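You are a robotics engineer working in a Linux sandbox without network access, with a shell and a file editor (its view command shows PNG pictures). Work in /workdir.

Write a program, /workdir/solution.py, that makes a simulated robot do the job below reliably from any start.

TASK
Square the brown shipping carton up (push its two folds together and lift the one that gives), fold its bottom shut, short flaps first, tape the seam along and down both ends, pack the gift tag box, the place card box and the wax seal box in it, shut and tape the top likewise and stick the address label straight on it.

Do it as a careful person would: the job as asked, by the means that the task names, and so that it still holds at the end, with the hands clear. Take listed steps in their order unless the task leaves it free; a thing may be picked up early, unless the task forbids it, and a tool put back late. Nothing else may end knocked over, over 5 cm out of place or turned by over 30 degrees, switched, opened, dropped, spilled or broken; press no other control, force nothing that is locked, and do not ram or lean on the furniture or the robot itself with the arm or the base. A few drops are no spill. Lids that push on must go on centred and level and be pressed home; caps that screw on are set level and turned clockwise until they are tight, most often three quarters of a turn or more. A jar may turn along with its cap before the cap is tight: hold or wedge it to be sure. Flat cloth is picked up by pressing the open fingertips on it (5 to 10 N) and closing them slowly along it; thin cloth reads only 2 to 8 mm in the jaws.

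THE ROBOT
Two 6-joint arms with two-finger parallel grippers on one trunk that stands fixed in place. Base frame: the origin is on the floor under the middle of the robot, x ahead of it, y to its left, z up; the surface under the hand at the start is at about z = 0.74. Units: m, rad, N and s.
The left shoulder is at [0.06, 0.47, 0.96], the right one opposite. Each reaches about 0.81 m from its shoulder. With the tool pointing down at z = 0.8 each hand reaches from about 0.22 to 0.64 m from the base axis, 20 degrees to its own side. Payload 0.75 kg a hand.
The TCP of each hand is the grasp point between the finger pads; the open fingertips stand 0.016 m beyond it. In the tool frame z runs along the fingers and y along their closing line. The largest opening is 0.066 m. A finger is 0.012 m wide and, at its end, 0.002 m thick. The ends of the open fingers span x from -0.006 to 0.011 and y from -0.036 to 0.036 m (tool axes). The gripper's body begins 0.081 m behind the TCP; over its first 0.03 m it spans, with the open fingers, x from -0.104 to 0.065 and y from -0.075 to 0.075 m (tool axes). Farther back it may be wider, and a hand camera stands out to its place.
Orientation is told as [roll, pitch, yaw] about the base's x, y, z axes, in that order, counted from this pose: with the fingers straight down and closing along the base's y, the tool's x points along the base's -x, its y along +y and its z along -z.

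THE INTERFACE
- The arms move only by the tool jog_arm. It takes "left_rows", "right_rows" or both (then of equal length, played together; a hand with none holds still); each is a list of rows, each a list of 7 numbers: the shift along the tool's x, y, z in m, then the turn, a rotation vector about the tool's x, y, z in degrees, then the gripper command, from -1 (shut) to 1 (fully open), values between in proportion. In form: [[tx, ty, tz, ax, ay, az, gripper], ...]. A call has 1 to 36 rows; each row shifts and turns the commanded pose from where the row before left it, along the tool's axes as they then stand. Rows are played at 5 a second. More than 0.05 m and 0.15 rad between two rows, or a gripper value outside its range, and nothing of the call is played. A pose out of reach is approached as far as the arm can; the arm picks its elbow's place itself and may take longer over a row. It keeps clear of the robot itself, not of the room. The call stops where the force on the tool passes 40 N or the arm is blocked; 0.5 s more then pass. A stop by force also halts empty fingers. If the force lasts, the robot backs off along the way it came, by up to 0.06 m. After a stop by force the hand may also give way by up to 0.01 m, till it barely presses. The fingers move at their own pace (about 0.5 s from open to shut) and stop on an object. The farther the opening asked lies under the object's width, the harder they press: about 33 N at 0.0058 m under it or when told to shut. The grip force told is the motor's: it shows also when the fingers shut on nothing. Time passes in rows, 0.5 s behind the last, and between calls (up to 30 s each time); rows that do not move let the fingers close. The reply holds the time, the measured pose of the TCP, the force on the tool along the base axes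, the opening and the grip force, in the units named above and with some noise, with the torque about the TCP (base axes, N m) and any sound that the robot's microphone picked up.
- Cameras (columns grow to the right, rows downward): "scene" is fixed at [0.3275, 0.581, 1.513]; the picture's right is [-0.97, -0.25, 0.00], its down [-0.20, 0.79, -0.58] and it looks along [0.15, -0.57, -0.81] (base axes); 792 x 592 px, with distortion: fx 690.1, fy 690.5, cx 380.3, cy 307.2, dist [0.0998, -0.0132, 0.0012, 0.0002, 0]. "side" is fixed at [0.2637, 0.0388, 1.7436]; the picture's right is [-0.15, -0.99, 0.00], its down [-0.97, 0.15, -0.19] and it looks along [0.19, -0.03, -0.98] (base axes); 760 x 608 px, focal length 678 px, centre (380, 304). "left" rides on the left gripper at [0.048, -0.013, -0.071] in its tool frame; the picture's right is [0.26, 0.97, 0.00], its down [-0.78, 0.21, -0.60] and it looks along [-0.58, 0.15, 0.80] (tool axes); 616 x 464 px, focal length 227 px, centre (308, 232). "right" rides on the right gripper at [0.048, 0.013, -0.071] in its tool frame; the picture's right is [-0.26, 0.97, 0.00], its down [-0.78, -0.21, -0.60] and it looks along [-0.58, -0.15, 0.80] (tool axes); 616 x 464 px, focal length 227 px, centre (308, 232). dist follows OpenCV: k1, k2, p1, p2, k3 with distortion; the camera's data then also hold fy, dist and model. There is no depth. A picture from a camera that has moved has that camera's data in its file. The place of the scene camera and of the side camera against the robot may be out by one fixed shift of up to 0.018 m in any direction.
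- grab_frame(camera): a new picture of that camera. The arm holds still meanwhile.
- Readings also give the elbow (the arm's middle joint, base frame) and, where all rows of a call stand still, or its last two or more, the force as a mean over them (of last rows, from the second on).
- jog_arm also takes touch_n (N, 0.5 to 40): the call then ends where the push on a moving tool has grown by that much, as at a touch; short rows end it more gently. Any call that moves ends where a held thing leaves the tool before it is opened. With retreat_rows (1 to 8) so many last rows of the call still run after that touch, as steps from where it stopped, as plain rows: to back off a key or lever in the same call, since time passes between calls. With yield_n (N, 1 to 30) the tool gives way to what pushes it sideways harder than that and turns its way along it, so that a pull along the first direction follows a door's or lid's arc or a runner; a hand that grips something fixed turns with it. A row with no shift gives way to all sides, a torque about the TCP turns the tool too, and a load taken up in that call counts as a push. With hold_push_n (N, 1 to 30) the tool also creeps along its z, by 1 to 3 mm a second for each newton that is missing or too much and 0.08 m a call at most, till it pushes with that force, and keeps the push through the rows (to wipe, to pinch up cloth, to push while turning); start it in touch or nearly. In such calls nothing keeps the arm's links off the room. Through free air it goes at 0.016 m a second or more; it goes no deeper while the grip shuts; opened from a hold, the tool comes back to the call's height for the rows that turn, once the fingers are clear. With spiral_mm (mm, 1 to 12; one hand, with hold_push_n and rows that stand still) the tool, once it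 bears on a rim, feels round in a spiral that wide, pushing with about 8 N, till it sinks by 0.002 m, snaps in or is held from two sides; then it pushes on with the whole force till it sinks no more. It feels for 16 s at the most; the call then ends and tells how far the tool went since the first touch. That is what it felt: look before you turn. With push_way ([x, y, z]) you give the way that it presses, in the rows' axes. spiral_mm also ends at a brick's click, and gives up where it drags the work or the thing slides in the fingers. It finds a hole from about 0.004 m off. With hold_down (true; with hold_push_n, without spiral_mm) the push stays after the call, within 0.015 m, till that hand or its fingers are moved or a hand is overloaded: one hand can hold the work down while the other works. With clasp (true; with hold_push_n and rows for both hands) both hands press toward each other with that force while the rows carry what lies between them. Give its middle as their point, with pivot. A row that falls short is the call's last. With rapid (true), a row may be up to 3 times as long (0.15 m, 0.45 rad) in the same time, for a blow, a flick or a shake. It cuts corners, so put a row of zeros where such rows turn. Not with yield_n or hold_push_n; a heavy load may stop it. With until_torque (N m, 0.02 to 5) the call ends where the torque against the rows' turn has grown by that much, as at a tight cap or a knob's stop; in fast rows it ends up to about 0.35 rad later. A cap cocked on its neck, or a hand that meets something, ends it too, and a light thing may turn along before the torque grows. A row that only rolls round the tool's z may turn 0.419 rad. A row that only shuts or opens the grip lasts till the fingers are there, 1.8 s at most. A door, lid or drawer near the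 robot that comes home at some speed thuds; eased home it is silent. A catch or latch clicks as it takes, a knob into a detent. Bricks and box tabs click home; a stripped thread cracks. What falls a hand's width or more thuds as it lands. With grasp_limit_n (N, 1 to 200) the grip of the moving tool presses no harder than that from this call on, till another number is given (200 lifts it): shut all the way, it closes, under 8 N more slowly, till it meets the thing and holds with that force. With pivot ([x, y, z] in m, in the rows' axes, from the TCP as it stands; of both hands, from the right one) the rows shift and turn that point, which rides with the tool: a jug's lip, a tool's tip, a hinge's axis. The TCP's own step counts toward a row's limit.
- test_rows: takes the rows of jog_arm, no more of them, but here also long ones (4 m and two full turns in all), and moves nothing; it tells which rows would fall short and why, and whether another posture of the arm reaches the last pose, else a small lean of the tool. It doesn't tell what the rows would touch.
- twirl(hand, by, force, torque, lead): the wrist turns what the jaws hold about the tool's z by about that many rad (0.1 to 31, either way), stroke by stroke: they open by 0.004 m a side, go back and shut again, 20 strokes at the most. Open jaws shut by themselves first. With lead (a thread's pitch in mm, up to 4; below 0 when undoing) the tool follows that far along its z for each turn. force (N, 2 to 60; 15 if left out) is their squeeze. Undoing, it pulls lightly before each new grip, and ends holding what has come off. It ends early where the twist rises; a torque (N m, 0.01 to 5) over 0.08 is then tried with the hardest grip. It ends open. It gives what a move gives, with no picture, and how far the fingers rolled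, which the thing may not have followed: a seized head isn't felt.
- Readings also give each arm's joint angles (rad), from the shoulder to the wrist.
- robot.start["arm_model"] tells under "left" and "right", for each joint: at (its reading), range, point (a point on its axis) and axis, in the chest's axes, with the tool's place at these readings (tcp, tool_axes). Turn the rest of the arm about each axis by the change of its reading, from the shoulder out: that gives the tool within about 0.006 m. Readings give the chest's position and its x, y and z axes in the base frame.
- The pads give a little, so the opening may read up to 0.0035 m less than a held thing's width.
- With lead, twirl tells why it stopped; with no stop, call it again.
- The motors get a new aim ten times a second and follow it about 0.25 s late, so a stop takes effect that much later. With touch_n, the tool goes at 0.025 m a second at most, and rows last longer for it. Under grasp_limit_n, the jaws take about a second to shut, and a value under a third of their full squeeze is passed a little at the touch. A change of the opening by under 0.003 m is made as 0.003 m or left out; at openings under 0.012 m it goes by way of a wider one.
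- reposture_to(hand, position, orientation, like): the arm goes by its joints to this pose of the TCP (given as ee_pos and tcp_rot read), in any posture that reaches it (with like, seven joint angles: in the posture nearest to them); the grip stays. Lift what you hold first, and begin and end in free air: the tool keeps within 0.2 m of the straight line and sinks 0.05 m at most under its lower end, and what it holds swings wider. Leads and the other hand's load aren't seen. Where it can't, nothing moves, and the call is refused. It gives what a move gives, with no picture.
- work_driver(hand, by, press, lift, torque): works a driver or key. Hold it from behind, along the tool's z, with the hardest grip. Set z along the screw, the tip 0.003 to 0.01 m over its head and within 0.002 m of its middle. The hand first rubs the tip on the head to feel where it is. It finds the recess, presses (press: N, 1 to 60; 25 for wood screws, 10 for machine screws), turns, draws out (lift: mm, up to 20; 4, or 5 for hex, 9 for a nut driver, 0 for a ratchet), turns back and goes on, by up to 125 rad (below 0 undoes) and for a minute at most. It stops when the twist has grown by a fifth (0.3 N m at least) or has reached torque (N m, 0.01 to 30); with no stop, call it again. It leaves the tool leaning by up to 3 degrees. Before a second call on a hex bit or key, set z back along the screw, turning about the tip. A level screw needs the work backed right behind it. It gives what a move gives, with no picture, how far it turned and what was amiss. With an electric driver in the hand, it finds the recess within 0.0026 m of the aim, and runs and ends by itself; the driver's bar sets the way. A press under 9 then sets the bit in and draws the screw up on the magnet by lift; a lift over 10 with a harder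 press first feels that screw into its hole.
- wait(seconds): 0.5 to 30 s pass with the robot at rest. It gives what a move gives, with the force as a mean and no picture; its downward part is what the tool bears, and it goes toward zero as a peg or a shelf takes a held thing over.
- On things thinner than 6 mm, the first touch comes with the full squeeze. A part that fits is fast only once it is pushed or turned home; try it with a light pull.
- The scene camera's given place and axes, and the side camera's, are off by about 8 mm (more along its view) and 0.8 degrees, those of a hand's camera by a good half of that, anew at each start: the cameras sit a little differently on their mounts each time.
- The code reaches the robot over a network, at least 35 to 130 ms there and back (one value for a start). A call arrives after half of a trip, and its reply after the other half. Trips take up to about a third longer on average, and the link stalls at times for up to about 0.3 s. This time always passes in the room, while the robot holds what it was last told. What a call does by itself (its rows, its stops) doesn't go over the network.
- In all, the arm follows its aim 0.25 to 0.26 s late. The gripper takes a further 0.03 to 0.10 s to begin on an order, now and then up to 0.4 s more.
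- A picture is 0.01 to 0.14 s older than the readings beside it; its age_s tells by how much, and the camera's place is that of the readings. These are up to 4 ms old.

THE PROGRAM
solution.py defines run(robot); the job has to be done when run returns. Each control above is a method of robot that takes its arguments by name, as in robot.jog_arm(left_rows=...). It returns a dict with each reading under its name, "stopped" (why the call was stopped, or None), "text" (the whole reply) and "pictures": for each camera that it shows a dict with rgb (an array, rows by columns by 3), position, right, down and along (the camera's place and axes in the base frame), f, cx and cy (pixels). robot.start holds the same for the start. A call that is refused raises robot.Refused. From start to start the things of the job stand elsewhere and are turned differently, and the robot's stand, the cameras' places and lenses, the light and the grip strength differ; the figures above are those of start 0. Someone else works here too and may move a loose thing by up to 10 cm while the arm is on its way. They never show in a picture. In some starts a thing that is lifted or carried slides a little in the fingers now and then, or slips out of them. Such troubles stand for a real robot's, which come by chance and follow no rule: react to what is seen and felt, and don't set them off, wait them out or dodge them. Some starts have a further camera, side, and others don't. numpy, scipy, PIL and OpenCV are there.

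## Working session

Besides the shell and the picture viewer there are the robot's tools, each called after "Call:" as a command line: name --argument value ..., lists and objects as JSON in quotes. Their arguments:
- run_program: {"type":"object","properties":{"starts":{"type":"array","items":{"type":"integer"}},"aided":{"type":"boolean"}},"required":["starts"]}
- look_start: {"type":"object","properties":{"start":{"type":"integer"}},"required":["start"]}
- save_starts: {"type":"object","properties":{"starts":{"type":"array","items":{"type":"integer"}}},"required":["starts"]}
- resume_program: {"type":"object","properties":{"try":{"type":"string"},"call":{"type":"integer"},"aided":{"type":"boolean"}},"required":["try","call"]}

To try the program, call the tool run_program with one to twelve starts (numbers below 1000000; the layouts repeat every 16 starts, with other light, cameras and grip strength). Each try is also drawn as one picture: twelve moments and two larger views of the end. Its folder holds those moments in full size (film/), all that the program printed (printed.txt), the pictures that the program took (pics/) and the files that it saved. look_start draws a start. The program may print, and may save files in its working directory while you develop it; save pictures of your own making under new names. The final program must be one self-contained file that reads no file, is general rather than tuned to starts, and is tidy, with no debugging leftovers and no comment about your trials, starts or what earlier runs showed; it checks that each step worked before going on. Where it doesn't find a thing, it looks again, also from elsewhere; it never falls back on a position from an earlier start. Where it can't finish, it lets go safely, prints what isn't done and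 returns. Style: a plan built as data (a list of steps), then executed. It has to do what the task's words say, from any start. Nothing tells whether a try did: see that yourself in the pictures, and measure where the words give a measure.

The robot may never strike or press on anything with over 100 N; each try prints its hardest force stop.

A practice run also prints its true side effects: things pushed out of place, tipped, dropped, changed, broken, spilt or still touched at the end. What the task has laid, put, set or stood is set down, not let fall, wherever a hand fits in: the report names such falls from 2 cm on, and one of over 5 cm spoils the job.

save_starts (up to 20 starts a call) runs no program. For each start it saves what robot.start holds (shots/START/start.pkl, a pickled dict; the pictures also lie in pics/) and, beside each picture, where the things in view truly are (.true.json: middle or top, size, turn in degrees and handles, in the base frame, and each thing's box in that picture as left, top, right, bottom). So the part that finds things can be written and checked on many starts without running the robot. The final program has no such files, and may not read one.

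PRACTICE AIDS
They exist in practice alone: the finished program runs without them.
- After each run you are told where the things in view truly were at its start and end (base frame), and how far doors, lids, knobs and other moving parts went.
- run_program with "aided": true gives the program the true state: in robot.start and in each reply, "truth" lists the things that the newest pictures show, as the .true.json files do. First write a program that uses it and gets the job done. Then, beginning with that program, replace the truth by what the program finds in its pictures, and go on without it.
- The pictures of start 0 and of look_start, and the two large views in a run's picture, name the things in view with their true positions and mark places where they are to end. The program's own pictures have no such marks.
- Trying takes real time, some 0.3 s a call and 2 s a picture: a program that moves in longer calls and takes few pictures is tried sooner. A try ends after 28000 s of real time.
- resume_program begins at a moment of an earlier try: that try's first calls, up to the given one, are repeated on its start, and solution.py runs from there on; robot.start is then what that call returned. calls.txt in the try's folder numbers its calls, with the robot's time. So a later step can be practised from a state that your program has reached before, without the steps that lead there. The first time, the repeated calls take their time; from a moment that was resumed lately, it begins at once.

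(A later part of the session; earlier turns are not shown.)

```bash
cd /workdir; cat src/b_vis.py src/d_models.py
```

```text
# ---------------------------------------------------------------- pictures

def camera_pose(picture):
    axes = np.column_stack([picture["right"], picture["down"], picture["along"]])
    return Pose(picture["position"], Rotation.from_matrix(axes).as_matrix())


class View:
    """A picture with its camera. Its features are log brightness, log green/red and log green/blue."""

    def __init__(self, name, picture, pose, white=(5.45, 0, 0.02)):
        self.name, self.pose, self.rgb = name, pose, np.asarray(picture["rgb"])
        self.f = vec(picture["f"], picture.get("fy", picture["f"]))
        self.c = vec(picture["cx"], picture["cy"])
        self.dist = picture.get("dist")
        self.size = vec(*self.rgb.shape[1::-1])
        self.log = log = np.log(cv2.GaussianBlur(self.rgb.astype(np.float32), (0, 0), 0.6) + 12)
        self.feat = np.dstack([log.mean(2), log[..., 1] - log[..., 0], log[..., 1] - log[..., 2]])
        self.balance(white)

    def balance(self, white):
        """Stacks the features, counted from those of the bare table, on the picture's own colours."""
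        self.white, self.maps = white, {}
        self.stack = np.dstack([self.feat - np.float32(white), np.exp(self.log)])

    def depth(self, points):
        return (np.asarray(points) - self.pose.p) @ self.pose.R[:, 2]

    def project(self, points, pose=None):
        pose = pose or self.pose
        X = (np.asarray(points, float) - pose.p) @ pose.R
        xy = X[..., :2] / np.maximum(X[..., 2:], 1e-3)
        if self.dist is not None:
            k1, k2, p1, p2, k3 = self.dist
            x, y = xy[..., 0], xy[..., 1]
            r2 = np.minimum(x * x + y * y, 2.0)
            k = 1 + r2 * (k1 + r2 * (k2 + r2 * k3))
            xy = np.stack([x * k + 2 * p1 * x * y + p2 * (r2 + 2 * x * x),
                           y * k + p1 * (r2 + 2 * y * y) + 2 * p2 * x * y], -1)
        return xy * self.f + self.c

    def inside(self, uv, margin=2):
        return ((uv > margin) & (uv < self.size - 1 - margin)).all(-1)

    def sample(self, uv, image=None):
        image = self.feat if image is None else image
        flat = uv.reshape(-1, 2).astype(np.float32)
        grid = np.vstack([flat, np.zeros((1000 - len(flat) % 1000, 2), np.float32)]).reshape(-1, 1000, 2)
        out = cv2.remap(image, grid[..., 0], grid[..., 1], cv2.INTER_LINEAR, borderMode=cv2.BORDER_REPLICATE)
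        return out.reshape((-1,) + image.shape[2:])[:len(flat)].reshape(uv.shape[:-1] + image.shape[2:])

    def across(self, points, along, outward):
        """Where edge points lie in the picture, the edge's normal there, and pixels per metre along it."""
        uv = self.project(points)
        t = self.project(points + 1e-3 * along) - uv
        n = t[:, ::-1] * (-1, 1) / (norm(t, axis=1, keepdims=True) + 1e-12)
        k = ((self.project(points + 1e-3 * outward) - uv) * n).sum(1)
        return uv, n * np.where(k < 0, -1, 1)[:, None], np.abs(k) * 1e3

    def profile(self, uv, n, reach, image=None):
        """Half-pixel steps across an edge: the steps, what is seen there, and whether it is in the picture."""
        d = np.arange(-reach, reach + 0.01, 0.5)
        line = uv[:, None] + d[None, :, None] * n[:, None]
        t = (n[:, ::-1] * (-1.5, 1.5))[:, None]
        return d, sum(self.sample(line + k * t, image) for k in (-1, 0, 1)) / 3, self.inside(line)


def peak(d, score):
    """Place and height of each row's highest score."""
    k = np.clip(score.argmax(1), 1, len(d) - 2)
    a, b, c = (score[np.arange(len(k)), k + j] for j in (-1, 0, 1))
    return d[k] + 0.5 * np.clip(0.5 * (a - c) / np.minimum(a - 2 * b + c, -1e-9), -1, 1), b * (b >= a) * (b >= c)


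def along_lines(lines, step):
    """Points on (from, to, outward) lines, with the lines' directions and outward directions."""
    out = []
    for a, b, outward in lines:
        a, b = np.asarray(a, float), np.asarray(b, float)
        k = max(2, round(norm(b - a) / step))
        out.append([a + (b - a) * ((np.arange(k) + 0.5) / k)[:, None], np.tile(unit(b - a), (k, 1)),
                    np.tile(vec(*outward), (k, 1))])
    return [np.vstack(part) for part in zip(*out)]


def soften(r):
    """Residuals whose squares sum to a Cauchy loss."""
    return np.sign(r) * np.sqrt(np.log1p(r * r))


def table_grid(xs, ys, z):
    X, Y = np.meshgrid(xs, ys, indexing="ij")
    return np.stack([X, Y, np.full_like(X, z)], -1)


# ---------------------------------------------------------------- the cutting mat, as a ruler for all cameras

MAT_HALF = vec(0.2, 0.22, 0)
MAT_RIM = along_lines([((k * 0.2, -0.22, 0), (k * 0.2, 0.22, 0), (k, 0, 0)) for k in (1, -1)]
                      + [((-0.2, k * 0.22, 0), (0.2, k * 0.22, 0), (0, k, 0)) for k in (1, -1)], 0.005)
MAT_GRID = along_lines([((x, -0.2, 0), (x, 0.2, 0), EX) for x in np.arange(-0.18, 0.18, 0.05)]
                       + [((-0.18, y, 0), (0.18, y, 0), EY) for y in np.arange(-0.2, 0.21, 0.05)], 0.01)


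def find_mat(views):
    """Middle of the mat: the place that holds the most green and the least bare table."""
    grid = table_grid(np.arange(0.1, 1.0, 0.004), np.arange(-0.5, 0.5, 0.004), TABLE)
    score = np.zeros(grid.shape[:2], np.float32)
    for view in views:
        uv = view.project(grid)
        f = view.sample(uv)
        bare = (f[..., 0] > 4.9) & (np.abs(f[..., 1]) < 0.1) & (f[..., 2] < 0.15)
        score += ((f[..., 1] > 0.18) * 1.0 - bare) * view.inside(uv) / len(views)
    score = cv2.boxFilter(score, -1, (110, 100))
    return grid[np.unravel_index(score.argmax(), score.shape)] if score.max() > 0.08 else None


def mat_marks(view, mat, reach, grid):
    """Points of the mat's rim or grid lines, with where they are seen and the normal there."""
    points, along, outward = MAT_GRID if grid else MAT_RIM
    points = points + mat
    uv, n, scale = view.across(points, along, outward)
    ok = view.inside(uv, 6 if grid else -reach) & (view.depth(points) > 0.03) & (scale > (300 if grid else 100))
    points, uv, n = points[ok], uv[ok], n[ok]
    if not len(points):
        return points, uv, n
    d, f, seen = view.profile(uv, n, reach + 3)
    if grid:
        a, mid, b = f[:, 2:-10], f[:, 6:-6], f[:, 10:-2]
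        good = (np.minimum(a[..., 1], b[..., 1]) > 0.15) & (np.abs(a[..., 0] - b[..., 0]) < 0.12)
        score = (mid[..., 0] - 0.5 * (a[..., 0] + b[..., 0])) / 0.03
    else:
        a, b, light = f[:, :-12], f[:, 12:], np.exp(f[..., 0])
        good = ((a[..., 1] - b[..., 1] > 0.12) & (a[..., 1] > 0.1) & (b[..., 0] - a[..., 0] > 0.15)
                & (b[..., 2] < 0.17) & seen[:, :-12] & seen[:, 12:])
        score = (light[:, 7:-5] - light[:, 5:-7]) / 6
    off, height = peak(d[6:-6], score * good)
    return points[height > 1], (uv + off[:, None] * n)[height > 1], n[height > 1]


def table_white(view, mat):
    """The features of the bare table round the mat."""
    points = mat + MAT_RIM[0] + 0.015 * MAT_RIM[2]
    uv = view.project(points)
    f = view.sample(uv)[view.inside(uv) & (view.depth(points) > 0.03)]
    f = f[(f[:, 0] > 4.6) & (np.abs(f[:, 1]) < 0.13) & (np.abs(f[:, 2]) < 0.16)]
    return np.median(f[f[:, 0] >= np.median(f[:, 0])], 0) if len(f) > 20 else view.white


def align_to_mat(view, mat, shift, turn, reaches):
    """Moves the view's camera so that the mat fits. Returns the fit's information matrix, or None."""
    given, x = view.pose, np.zeros(6)

    def moved(x):
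        return Pose(given.p + x[:3], rot(x[3:]) @ given.R)

    def misses(x):
        return ((view.project(points, moved(x)) - uv) * n).sum(1)

    for reach in reaches:
        marks = [mat_marks(view, mat, reach, grid) for grid in ((False, True) if reach <= 3 else (False,))]
        points, uv, n = (np.vstack(part) for part in zip(*marks))
        if len(points) < 25:
            view.pose = given
            return None
        fit = least_squares(lambda x: np.r_[0.5 * soften(misses(x) / max(0.4, reach / 6)), x[:3] / shift, x[3:] / turn],
                            x, x_scale=[0.01] * 3 + [0.03] * 3, max_nfev=30)
        x = fit.x
        view.pose = moved(x)
    if np.mean(np.abs(misses(x)) < 0.7) < 0.85:
        view.pose = given
        return None
    view.grid_marks = len(marks[-1][0])
    return fit.jac.T @ fit.jac


# ---------------------------------------------------------------- fitting block models to pictures

CORNERS = np.array([[x, y, z] for x in (-1, 1) for y in (-1, 1) for z in (-1, 1)], float)


def block_edges(half, step):
    """Points on a block's twelve edges, with each edge's direction and the normals of its two faces."""
    out = []
    for i in range(3):
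        j, k = (i + 1) % 3, (i + 2) % 3
        count = int(2 * half[i] / step)
        for a in (-1, 1):
            for b in (-1, 1):
                for t in (np.arange(count) + 0.5) / max(count, 1) * 2 - 1:
                    e = np.eye(3)
                    out.append([t * half[i] * e[i] + a * half[j] * e[j] + b * half[k] * e[k], e[i], a * e[j], b * e[k]])
    return np.array(out)


def silhouette(view, blocks):
    mask = np.zeros(view.rgb.shape[:2], np.uint8)
    for pose, half in blocks:
        corners = pose(CORNERS * half)
        if view.depth(corners).min() > 0.005:
            hull = cv2.convexHull(np.int32(np.clip(view.project(corners), -4000, 4000) * 16))
            cv2.fillConvexPoly(mask, hull, 1, shift=4)
    return mask


def edge_marks(view, points, along, outward, reach, gate):
    """Which edge points are found in the picture, where, and the normal there. gate(inner, outer) tells by colour."""
    uv, n, _ = view.across(points, along, outward)
    d, f, seen = view.profile(uv, n, reach + 2.5, view.stack)
    good = gate(f[:, :-10, :3], f[:, 10:, :3]) & seen[:, :-10] & seen[:, 10:]
    slope = norm(f[:, 6:-4, 3:] - f[:, 4:-6, 3:], axis=-1)
    off, height = peak(d[5:-5], slope * good / (1 + (d[5:-5] / (1.5 * reach)) ** 2))
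    return height > 5, uv + off[:, None] * n, n


def fit_blocks(views, model, x0, spread, gate, reaches=(0.02, 0.01, 0.005, 0.003), step=0.008):
    """Fits the outline of model(x), a list of (pose, half sizes), to the views. Returns x, its spread and its support."""
    edges = [block_edges(half, step) for _, half in model(x0)]
    x, marks, fit = np.array(x0, float), [], None

    def points(x):
        return np.vstack([pose(e[:, 0]) for (pose, _), e in zip(model(x), edges)])

    def misses(x):
        at = points(x)
        return np.concatenate([((view.project(at[index]) - uv) * n).sum(1) / px for view, index, uv, n, px in marks])

    for reach in reaches:
        blocks, at, marks, offered = model(x), points(x), [], 0
        along, n1, n2 = (np.vstack([e[:, k] @ pose.R.T for (pose, _), e in zip(blocks, edges)]) for k in (1, 2, 3))
        for view in views:
            ray = at - view.pose.p
            index = np.flatnonzero(((ray * n1).sum(1) * (ray * n2).sum(1) < 0) & (view.depth(at) > 0.03)
                                   & view.inside(view.project(at), 4))
            if len(index) == 0:
                continue
            uv, n, _ = view.across(at[index], along[index], (n1 + n2)[index])
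            mask = silhouette(view, blocks)
            index = index[(view.sample(uv + 2 * n, mask) == 0) & (view.sample(uv + 4 * n, mask) == 0)]
            if len(index) == 0:
                continue
            px = float(np.clip(round(reach * view.f[0] / np.median(view.depth(at[index]))), 2, 30))
            found, uv, n = edge_marks(view, at[index], along[index], (n1 + n2)[index], px, gate)
            marks.append((view, index[found], uv[found], n[found], max(0.6, px / 5)))
            offered += len(index)
        if sum(len(m[1]) for m in marks) < 8:
            return np.array(x0, float), np.array(spread, float), 0.0
        fit = least_squares(lambda y: np.r_[0.6 * soften(misses(x0 + y * spread)), y], (x - x0) / spread, max_nfev=15)
        x = x0 + fit.x * spread
    return x, np.sqrt(np.diag(np.linalg.inv(fit.jac.T @ fit.jac))) * spread, np.sum(np.abs(misses(x)) < 1.5) / offered


def is_card(f):
    return (f[..., 1] < -0.05) & (f[..., 1] > -0.33) & (f[..., 2] > 0.08) & (f[..., 2] - f[..., 1] > 0.2)


def is_tape(f):
    return (f[..., 2] > 0.5) & (f[..., 1] < -0.12) & (f[..., 2] > -1.25 * f[..., 1])


def is_robot(f):
    return (f[..., 0] < -0.75) & (np.abs(f[..., 1]) < 0.13) & (np.abs(f[..., 2]) < 0.15)


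def card_edge(inner, outer):
    return ((is_card(inner) | is_tape(inner)) & ~is_robot(outer)
            & ((outer[..., 2] - outer[..., 1] < 0.16) | ((outer[..., 1] < -0.36) & ~is_tape(outer))))


def level(x):
    """The frame on the table at x[:2], turned by x[2]."""
    return Pose(vec(x[0], x[1], TABLE), rot(x[2] * EZ))


def likeness(view, test):
    """A picture that is 1 where the colour passes the test, 0 where the robot may hide it, and -1 elsewhere."""
    if test not in view.maps:
        f = view.stack[..., :3]
        view.maps[test] = cv2.GaussianBlur(np.where(test(f), 1, np.where(is_robot(f), 0, -1)).astype(np.float32), (0, 0), 1.5)
    return view.maps[test]


def agreement(views, test, points):
    """For each point, the mean over the views of its likeness."""
    total = 0
    for view in views:
        uv = view.project(points)
        total = total + view.sample(uv, likeness(view, test)) * view.inside(uv)
    return total / len(views)


def search(views, parts, middle, reach, yaw, turn, cell=0.025, step=rad(12)):
    """The score, place and yaw at which a thing's parts, [(colour test, points)], fall best on their colours."""
    best = vec(middle[0], middle[1], yaw)
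    for _ in range(4):
        shifts = np.arange(-np.ceil(reach / cell), np.ceil(reach / cell) + 1) * cell
        places = table_grid(best[0] + shifts, best[1] + shifts, TABLE).reshape(-1, 3)
        yaws = best[2] + np.arange(-np.ceil(turn / step), np.ceil(turn / step) + 1) * step
        scores = np.array([np.mean([agreement(views, test, places[:, None] + points @ rot(a * EZ).T).mean(1)
                                    for test, points in parts], 0) for a in yaws])
        k, j = np.unravel_index(scores.argmax(), scores.shape)
        best, reach, turn, cell, step = np.r_[places[j, :2], yaws[k]], cell, step / 2, cell / 2, step / 2
    return scores.max(), best


# ---------------------------------------------------------------- the carton

LENGTH, WIDTH, HEIGHT, CARD, FLAP = 0.21, 0.15, 0.091, 0.0035, 0.076
WALLS = ("front", "right", "back", "left")


def carton_blocks(pose, shear, flaps):
    """The carton's walls and flaps. Its frame lies in the middle of the front wall's inner face: x toward the right
    wall, y toward the top, z into the carton. shear is 90 degrees when square; flaps[end][wall], bottom first, is 0
    for a flap in line with its wall and 90 degrees for a shut one."""
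    side = WIDTH * vec(np.cos(shear), 0, np.sin(shear))
    corners = [-LENGTH / 2 * EX, LENGTH / 2 * EX, LENGTH / 2 * EX + side, -LENGTH / 2 * EX + side]
    blocks = []
    for k in range(4):
        a, b = corners[k], corners[(k + 1) % 4]
        x = unit(b - a)
        z = np.cross(x, EY)
        wall = pose @ Pose((a + b) / 2 - CARD / 2 * z, np.column_stack([x, EY, z]))
        span, high = (LENGTH / 2, HEIGHT / 2) if k % 2 == 0 else (WIDTH / 2, HEIGHT / 2 - 0.004)
        blocks.append((wall, vec(span, high, CARD / 2)))
        for end, sign in enumerate((-1, 1)):
            flap = wall @ Pose(sign * high * EY, rot(sign * flaps[end][k] * EX)) @ Pose(sign * FLAP / 2 * EY)
            blocks.append((flap, vec(span - (0.002 if k % 2 == 0 else 0.005), FLAP / 2, CARD / 2)))
    return blocks


def surface(blocks, step):
    """Points spread over the middle planes of flat blocks."""
    def spread(half):
        count = max(2, round(2 * half / step))
        return np.linspace(-half + 0.003, half - 0.003, count)

    return np.vstack([pose(table_grid(spread(half[0]), spread(half[1]), 0).reshape(-1, 3)) for pose, half in blocks])


class Carton:
    """Where the carton is. Its stance is "lying" on its front wall, "upturned" on its top flaps or "upright" on its
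    shut bottom. x holds its place, the heading of its length, its shear and the angles of the four flaps that are
    toward the robot (lying) or up (standing): near, right, far and left."""

    def __init__(self, stance, x):
        self.stance, self.x = stance, np.r_[x, np.zeros(8 - len(x))]
        self.shear, self.flaps = self.x[3], self.x[4:]
        self.level = level(self.x)                      # on the table, under the front wall's or the carton's middle
        self.u, self.w = self.level.R[:, 0], self.level.R[:, 1]
        self.rim = HEIGHT + (FLAP if stance == "upturned" else CARD / 2)
        if stance == "lying":
            self.pose = self.level + CARD * EZ
        else:
            half = WIDTH / 2 * vec(np.cos(self.shear), np.sin(self.shear), 0)
            self.pose = self.level @ Pose((self.rim - HEIGHT / 2) * EZ - half, rot(-np.pi / 2 * EX))

    def blocks(self):
        return carton_blocks(self.pose, self.shear, [self.flaps, [np.pi / 2 * (self.stance == "upright")] * 4])

    def hinge(self, k):
        """Standing: the frame in the middle of a flap's crease, with x into the carton and z up."""
        wall, half = self.blocks()[3 * k]
        return Pose(wall(-half[1] * EY), aim(EZ, wall.R[:, 2]))

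    def fitted(self, views, spread, reaches=(0.01, 0.005, 0.003)):
        """The carton near this one whose outline fits the views best, and how much of its outline was found."""
        x, _, support = fit_blocks(views, lambda x: Carton(self.stance, x).blocks(), self.x, np.asarray(spread) + 1e-6,
                                   card_edge, reaches)
        return Carton(self.stance, x), support


def find_carton(views, stance, shears, flaps, middle, yaws):
    """Looks for the carton in that stance and with those flaps, within 0.2 m of the middle."""
    found = []
    for shear in shears:
        points = surface(Carton(stance, np.r_[0, 0, 0, shear, flaps]).blocks(), 0.04) - TABLE * EZ
        found += [(*search(views, [(is_card, points)], middle, 0.2, yaw, 0), shear) for yaw in yaws]
    spread = np.r_[0.01, 0.01, 0.1, 0.1 if len(shears) > 1 else 0.05, [0.03] * 4]
    fits = [Carton(stance, np.r_[x, shear, flaps]).fitted(views, spread, (0.02, 0.01, 0.005, 0.003))
            for _, x, shear in sorted(found, key=lambda f: -f[0])[:4]]
    return max(fits, key=lambda f: f[1])
```

```bash
cd /workdir; cat src/e_shapes.py src/f_steps.py src/z_dev.py dry.py mk last
```

```text
# ---------------------------------------------------------------- the shapes of the hands and the tape gun

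def span(x, y, z):
    """The block between so much and so much on each axis."""
    low, high = np.array([x, y, z], float).T
    return Pose((low + high) / 2), (high - low) / 2


def placed(pose, blocks):
    return [(pose @ p, half) for p, half in blocks]


def hand_blocks(opening):
    fingers = [span(x, sorted((k * opening / 2, k * (opening / 2 + thick))), z) for k in (-1, 1) for x, thick, z in (
        ((-0.002, 0.009), 0.003, (0.008, 0.016)), ((-0.007, 0.014), 0.009, (-0.006, 0.008)),
        ((-0.015, 0.021), 0.017, (-0.026, -0.006)), ((-0.027, 0.033), 0.028, (-0.07, -0.026)))]
    return fingers + [span((-0.03, 0.045), (-0.075, 0.075), (-0.1, -0.07)), span((0.035, 0.062), (-0.025, 0.025), (-0.09, -0.068)),
                      span((-0.105, -0.03), (-0.022, 0.022), (-0.14, -0.095)), span((-0.035, 0.035), (-0.04, 0.04), (-0.225, -0.1))]


def arm_blocks(arm, q, opening):
    """The hand, the forearm and the upper arm at these joint readings."""
    points, axes, tcp = chain(arm.hand, q + arm.error[:6])
    links = [(Pose((a + b) / 2, aim(b - a, axes[1])), vec(0.032, 0.03, norm(b - a) / 2)) for a, b in (points[2:4], points[1:3])]
    return placed(Pose(arm.error[6:9]), placed(tcp, hand_blocks(opening)) + links)


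def clearance(some, others):
    """A lower bound on the distance between two lists of blocks; below 0 where they overlap."""
    (pa, Ra, ha), (pb, Rb, hb) = ((np.array([p.p for p, _ in blocks]), np.array([p.R.T for p, _ in blocks]),
                                   np.array([half for _, half in blocks])) for blocks in (some, others))
    Ra, Rb = np.broadcast_arrays(Ra[:, None], Rb[None])
    crossed = np.cross(Ra[:, :, :, None], Rb[:, :, None]).reshape(*Ra.shape[:2], 9, 3)
    length = norm(crossed, axis=-1, keepdims=True)
    axes = np.concatenate([Ra, Rb, np.where(length > 1e-3, crossed / (length + 1e-12), EZ)], 2)
    reach = ((np.abs(axes @ Ra.swapaxes(2, 3)) * ha[:, None, None]).sum(-1)
             + (np.abs(axes @ Rb.swapaxes(2, 3)) * hb[None, :, None]).sum(-1))
    return (np.abs((axes * (pb[None] - pa[:, None])[:, :, None]).sum(-1)) - reach).max(-1).min()


# The gun's frame lies in the middle of its roll, with x toward its nose, y away from its roller and z up as it lies.
ROLLER, ROLLER_RADIUS = vec(0.103, -0.065, 0), 0.0125
GUN_BLOCKS = [(Pose(R=rot(rad(a) * EZ)), vec(0.052, 0.014, 0.029)) for a in range(0, 180, 30)] + [
    span((0.03, 0.105), (-0.062, -0.025), (-0.029, 0.029)), span((-0.19, -0.04), (-0.04, -0.018), (-0.029, -0.007))]
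GUN_HOLD = tips_at(vec(-0.072, -0.029, -0.0155), aim(vec(np.sin(rad(42)), 0, -np.cos(rad(42))), -EX))
# ---------------------------------------------------------------- looking and getting about

def slant(toward, degrees):
    """The direction that leans so far from straight down."""
    return np.asarray(toward) * np.sin(rad(degrees)) - EZ * np.cos(rad(degrees))


def watching(arm, middle):
    """The pose, clear over everything on the table, from which a hand's camera sees the work."""
    toward = unit(vec(0.6, -0.8 * arm.side, 0))
    return tips_at(vec(middle[0], middle[1], TABLE + 0.31) - 0.25 * toward, aim(slant(toward, 24), -toward))


def survey(rig, middle):
    """Takes both hands to where they watch from, and returns a view of each camera."""
    for arm in rig.arms.values():
        arm.grip, arm.push, arm.point = 1.0, np.zeros(3), TIP
    rig.swing({arm: watching(arm, middle) for arm in rig.arms.values()})
    return [rig.look(name) for name in (*rig.fixed, *SIDE)]


# ---- dev harness
import os, sys, pickle, time
np.set_printoptions(precision=4, suppress=True, linewidth=200)
LOG=[]; TRUTH={}; NCALL=[0]
def short(n): return n.replace('brown shipping carton','C').replace(' ','_')
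class Spy:
    def __init__(s,robot): s._r=robot; s.start=robot.start; s.Refused=robot.Refused; s.rig=None; s.note(robot.start)
    def note(s,rep):
        for t in rep.get('truth',[]): TRUTH[short(t['name'])]=dict(t,call=NCALL[0])
    def __getattr__(s,name):
        def f(**kw):
            rep=getattr(s._r,name)(**kw); NCALL[0]+=1; s.note(rep)
            if rep['stopped']: print(f'[{NCALL[0]}] STOP',rep['stopped'][:110])
            extra=[l for l in rep['text'].split('\n') if not l.startswith(('t:','left_','right_','chest','left joints','right joints','stopped','taken'))]
            if extra: print(f'[{NCALL[0]}]   >>',extra)
            LOG.append(dict(n=NCALL[0],name=name,state=state(s.rig) if s.rig else None,kw={k:v for k,v in kw.items() if not k.endswith('_rows')},hands=[k[:-5] for k in kw if k.endswith('_rows')],
                rep={k:v for k,v in rep.items() if k!='pictures'},
                cams={k:{a:b for a,b in c.items() if a!='rgb'} for k,c in rep.get('pictures',{}).items()},
                arms={h:dict(aim=a.aim.copy(),trend=a.trend.copy(),bias=a.bias.copy(),cmd=(a.command.p,a.command.R),err=a.error.copy(),load=a.load,push=a.push.copy()) for h,a in s.rig.arms.items()} if s.rig else None))
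            for k,c in rep.get('pictures',{}).items():
                os.makedirs('im',exist_ok=True); cv2.imwrite(f'im/{NCALL[0]:03d}_{k}.png',np.asarray(c['rgb'])[...,::-1])
            return rep
        return f
def plain(o):
    if isinstance(o,Arm): return {'@':'ArmRef','hand':o.hand}
    if type(o).__name__ in globals() and hasattr(o,'__dict__'): return {'@':type(o).__name__,**{k:plain(v) for k,v in o.__dict__.items()}}
    if isinstance(o,dict): return {k:plain(v) for k,v in o.items()}
    if isinstance(o,(list,tuple)): return type(o)(plain(v) for v in o)
    return o
def unplain(o,rig=None):
    if isinstance(o,dict):
        if o.get('@')=='ArmRef': return rig.arms[o['hand']]
        if '@' in o:
            x=object.__new__(globals()[o['@']]); x.__dict__.update({k:unplain(v,rig) for k,v in o.items() if k!='@'}); return x
        return {k:unplain(v,rig) for k,v in o.items()}
    if isinstance(o,(list,tuple)): return type(o)(unplain(v,rig) for v in o)
    return o
def state(rig):
    return pickle.loads(pickle.dumps(dict(n=NCALL[0],truth=TRUTH,arms={h:plain(a.__dict__) for h,a in rig.arms.items()},rig=plain({k:v for k,v in rig.__dict__.items() if k not in('robot','reply','arms','left','right')}))))
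def checkpoint(rig,name):
    pickle.dump(state(rig),open(f'ck_{name}.pkl','wb')); print(f'== checkpoint {name} call {NCALL[0]} t={rig.reply.get("t")}')
def restore(robot,path):
    if isinstance(path,tuple):
        import glob
        d=glob.glob(f'/workdir/runs/{path[0]:03d}_*')[0]; e=[e for e in pickle.load(open(d+'/log.pkl','rb')) if e['n']==path[1]][0]
        st=e.get('state')
        if st is None:
            st=pickle.load(open(sorted(glob.glob(d+'/ck_*.pkl'))[0],'rb')); st['n']=e['n']
            for h,a in e['arms'].items(): st['arms'][h].update(aim=a['aim'],trend=a['trend'],bias=a['bias'],command=plain(Pose(*a['cmd'])),push=a['push'],load=a['load'])
    else: st=pickle.load(open(path,'rb'))
    rig=object.__new__(Rig); rig.robot=robot; rig.arms={}; rig.reply=robot.start if robot else {}
    for h,d in st['arms'].items():
        a=object.__new__(Arm); a.point=TIP; a.__dict__.update(unplain(d)); rig.arms[h]=a
    rig.left,rig.right=rig.arms['left'],rig.arms['right']; rig.__dict__.update(unplain(st['rig'],rig)); NCALL[0]=st['n']; TRUTH.update(st['truth'])
    if robot and 'left_ee_pos' in robot.start and robot.start.get('t'):
        for a in rig.arms.values(): a.read(robot.start)
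    return rig
def say(rig,tag,*arms):
    for a in arms or rig.arms.values():
        p,g=a.pose,a.goal
        print(f"[{NCALL[0]} t={rig.reply['t']}] {tag} {a.hand[0]} tip{np.round(p(TIP),3)} e{np.round((p(TIP)-g(TIP))*1e3,1)} r{np.round(deg(rotvec(p.R@g.R.T)),1)} F{a.force} gap{a.opening}")
def tcarton(tag=''):
    c=TRUTH.get('C_inside'); n=max(v['call'] for v in TRUTH.values())
    print('   ',tag,c['top'],c['yaw'],' '.join(f"{k[2:].replace('_flap','').replace('_bottom','B').replace('_top','T').replace('_wall','W')}={v['now']:.0f}" for k,v in sorted(TRUTH.items()) if 'now' in v and v['call']>=n-1))
def draw(view,blocks,col=(255,0,0),k=1,im=None):
    if im is None: im=cv2.resize(view.rgb[...,::-1],None,fx=k,fy=k,interpolation=cv2.INTER_CUBIC)
    for pose,half in blocks:
        P=pose(CORNERS*half)
        if view.depth(P).min()<0.005: continue
        uv=np.int32(((view.project(P)+0.5)*k-0.5)*16)
        for i in range(8):
            for j in range(i):
                if np.sum(CORNERS[i]!=CORNERS[j])==1: cv2.line(im,tuple(uv[i]),tuple(uv[j]),col,1,cv2.LINE_AA,4)
    return im
def crop(view,im,centre,size,k=1,out=480):
    uv=(view.project(centre)+0.5)*k; r=size/2*view.f[0]/view.depth(centre)*k
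    M=np.array([[out/2/r,0,out/2-uv[0]*out/2/r],[0,out/2/r,out/2-uv[1]*out/2/r]])
    return cv2.warpAffine(im,M,(out,out),flags=cv2.INTER_CUBIC)
def snap(rig,*names):
    return [rig.look(n) for n in names or rig.fixed]
def run(robot):
    sys.stdout=open('out.txt','w',buffering=1)
    spy=Spy(robot)
    rig=restore(spy,RESUME) if RESUME else Rig(spy)
    spy.rig=rig
    try: main(rig)
    except Exception as e:
        import traceback; traceback.print_exc(file=sys.stdout)
    finally: pickle.dump(LOG,open('log.pkl','wb'))
RESUME=None
def ortho(view,origin,a,b,ra,rb,k=3000,grid=0.01):
    A=np.arange(ra[0],ra[1],1/k); B=np.arange(rb[1],rb[0],-1/k)
    P=origin+A[None,:,None]*a+B[:,None,None]*b
    uv=view.project(P).astype(np.float32); im=cv2.remap(np.ascontiguousarray(view.rgb[...,::-1]),uv[...,0],uv[...,1],cv2.INTER_CUBIC)
    if grid:
        ov=im.copy()
        for t in np.arange(np.ceil(ra[0]/grid),ra[1]/grid):
            x=int((t*grid-ra[0])*k); cv2.line(ov,(x,0),(x,im.shape[0]),(255,0,0) if t%5 else (0,0,255),1)
            if t%2==0: cv2.putText(im,f'{t*grid*1000:.0f}',(x-12,12),0,0.4,(0,0,255)); cv2.putText(ov,f'{t*grid*1000:.0f}',(x-12,12),0,0.4,(0,0,255))
        for t in np.arange(np.ceil(rb[0]/grid),rb[1]/grid):
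            y=int((rb[1]-t*grid)*k); cv2.line(ov,(0,y),(im.shape[1],y),(255,0,0) if t%5 else (0,0,255),1)
            if t%2==0: cv2.putText(im,f'{t*grid*1000:.0f}',(0,y+4),0,0.4,(0,0,255)); cv2.putText(ov,f'{t*grid*1000:.0f}',(0,y+4),0,0.4,(0,0,255))
        im=cv2.addWeighted(im,0.7,ov,0.3,0)
    return im

SHOTS=[]
def shot(rig,name,centre,size=0.2,tag='',out=380,flip=False):
    v=rig.look(name); im=crop(v,np.ascontiguousarray(v.rgb[...,::-1]),np.asarray(centre,float),size,1,out)
    if flip: im=np.ascontiguousarray(im[::-1,::-1])
    cv2.putText(im,f'{NCALL[0]} {tag}',(4,16),0,0.5,(0,0,255),2); SHOTS.append(im)
    S=SHOTS+[np.zeros_like(im)]*(-len(SHOTS)%4); cv2.imwrite('shots.png',np.vstack([np.hstack(S[i:i+4]) for i in range(0,len(S),4)])); return v
def lying(x): return level(x)+CARD*EZ
def tilt(d,t): return d*np.sin(rad(t))-EZ*np.cos(rad(t))
def show(views,blocks,centre,size=0.45,tag='',out=380):
    for v in views:
        im=crop(v,draw(v,blocks,k=2),np.asarray(centre,float),size,2,out)
        cv2.putText(im,f'{NCALL[0]} {tag}',(4,16),0,0.5,(0,0,255),2); SHOTS.append(im)
    S=SHOTS+[np.zeros_like(im)]*(-len(SHOTS)%4); cv2.imwrite('shots.png',np.vstack([np.hstack(S[i:i+4]) for i in range(0,len(S),4)]))
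def cs(c): return f'{c.stance} {np.round(c.x[:2],4)} {np.round(deg(c.x[2:]),1)}'
def keep(views,name): pickle.dump([plain({k:v for k,v in dict(name=w.name,rgb=w.rgb,f=w.f,c=w.c,dist=w.dist,pose=w.pose,white=w.white).items()}) for w in views],open(f'views_{name}.pkl','wb'))
def kept(path):
    out=[]
    for d in unplain(pickle.load(open(path,'rb'))): out.append(View(d['name'],dict(rgb=d['rgb'],f=d['f'][0],fy=d['f'][1],cx=d['c'][0],cy=d['c'][1],dist=d['dist']),d['pose'],d['white']))
    return out

def gunpose(p,phi,t):
    a=-(np.cos(rad(phi))*t+np.sin(rad(phi))*EZ); c=np.cross(EZ,t)
    Rg=np.column_stack([a,np.cross(c,a),c]); return Pose(p-Rg@ROLLER,Rg)@GUN_HOLD
def opening(a): return 0.002+0.064*(a.grip+1)/2
def clr(rig,blocks,tag='',gun=True):
    L,R=rig.left,rig.right
    A=arm_blocks(L,L.aim,0.022 if gun else opening(L)); B=arm_blocks(R,R.aim,opening(R)); G=placed(L.goal@GUN_HOLD.inv(),GUN_BLOCKS) if gun else []
    print(f'   clr {tag} LR {clearance(A+G,B)*1e3:.0f} Lc {clearance(A[8:],blocks)*1e3:.0f} Rc {clearance(B[8:],blocks)*1e3:.0f}',f'Gc {clearance(G[:6]+G[7:],blocks)*1e3:.0f}' if gun else '','qL',np.round(deg(L.aim)),'qR',np.round(deg(R.aim)))
def tgun(rig,tag=''):
    g=TRUTH['red_tape_gun']; P=rig.left.pose@GUN_HOLD.inv(); print('   gun',tag,np.round((np.array(g['centre'])-P((-0.035,-0.014,0)))*1e3),g['yaw'],g['tilt'],'roller',np.round(P(ROLLER),4))
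# kinematic dry run of solution.py (RESUME runs only): arms reach their aim exactly
import sys,os,io
os.makedirs('/tmp/dry',exist_ok=True)
ns={}; exec(compile(open('/workdir/solution.py').read(),'solution.py','exec'),ns); os.chdir('/tmp/dry')
np=ns['np']; import pickle
START=pickle.load(open('/workdir/shots/15/start.pkl','rb'))
class Fake:
    start=START; Refused=Exception; t=0
    def rep(s,pics={}):
        r=dict(stopped=None,text='',t=round(s.t,1),pictures=pics)
        for h,a in rig.arms.items():
            p=ns['forward'](h,a.aim); r[h+'_ee_pos']=p.p; r[h+'_tcp_rot']=ns['Rotation'].from_matrix(p.R@ns['DOWN']).as_euler('xyz')
            r[h+'_joint angles']=np.insert(a.aim,2,0); r[h+'_finger_gap']=0.02; r[h+'_wrist_force']=[0,0,0]; r[h+'_wrist_torque']=[0,0,0]; r[h+'_grip_force']=0
        return r
    def jog_arm(s,**k): s.t+=0.6+0.2*len(k.get('left_rows') or k.get('right_rows')); return s.rep()
    def wait(s,seconds): s.t+=seconds; return s.rep()
    def reposture_to(s,**k): return s.rep()
    def grab_frame(s,camera): return s.rep({camera:START['pictures'][camera]})
rig=ns['restore'](Fake(),ns['RESUME']); rig.reply=rig.robot.rep()
out=sys.stdout
if '-v' not in sys.argv: sys.stdout=io.StringIO()
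try: ns['main'](rig); print('dry ok, t=',rig.robot.t,file=out)
except Exception:
    import traceback; print(''.join(traceback.format_exc().splitlines(True)[3:])[-900:],file=out)
#!/bin/bash
cd /workdir; cat src/[a-y]_*.py src/z_dev.py > lib.py; cat lib.py "$@" > solution.py; python3 -m py_compile solution.py
#!/bin/bash
cd /workdir; for d in $(ls -d runs/* | tail -${1:-1}); do echo "## $d"; cut -c1-${W:-200} $d/out.txt; cp $d/shots.png v/s.png 2>/dev/null; done
```

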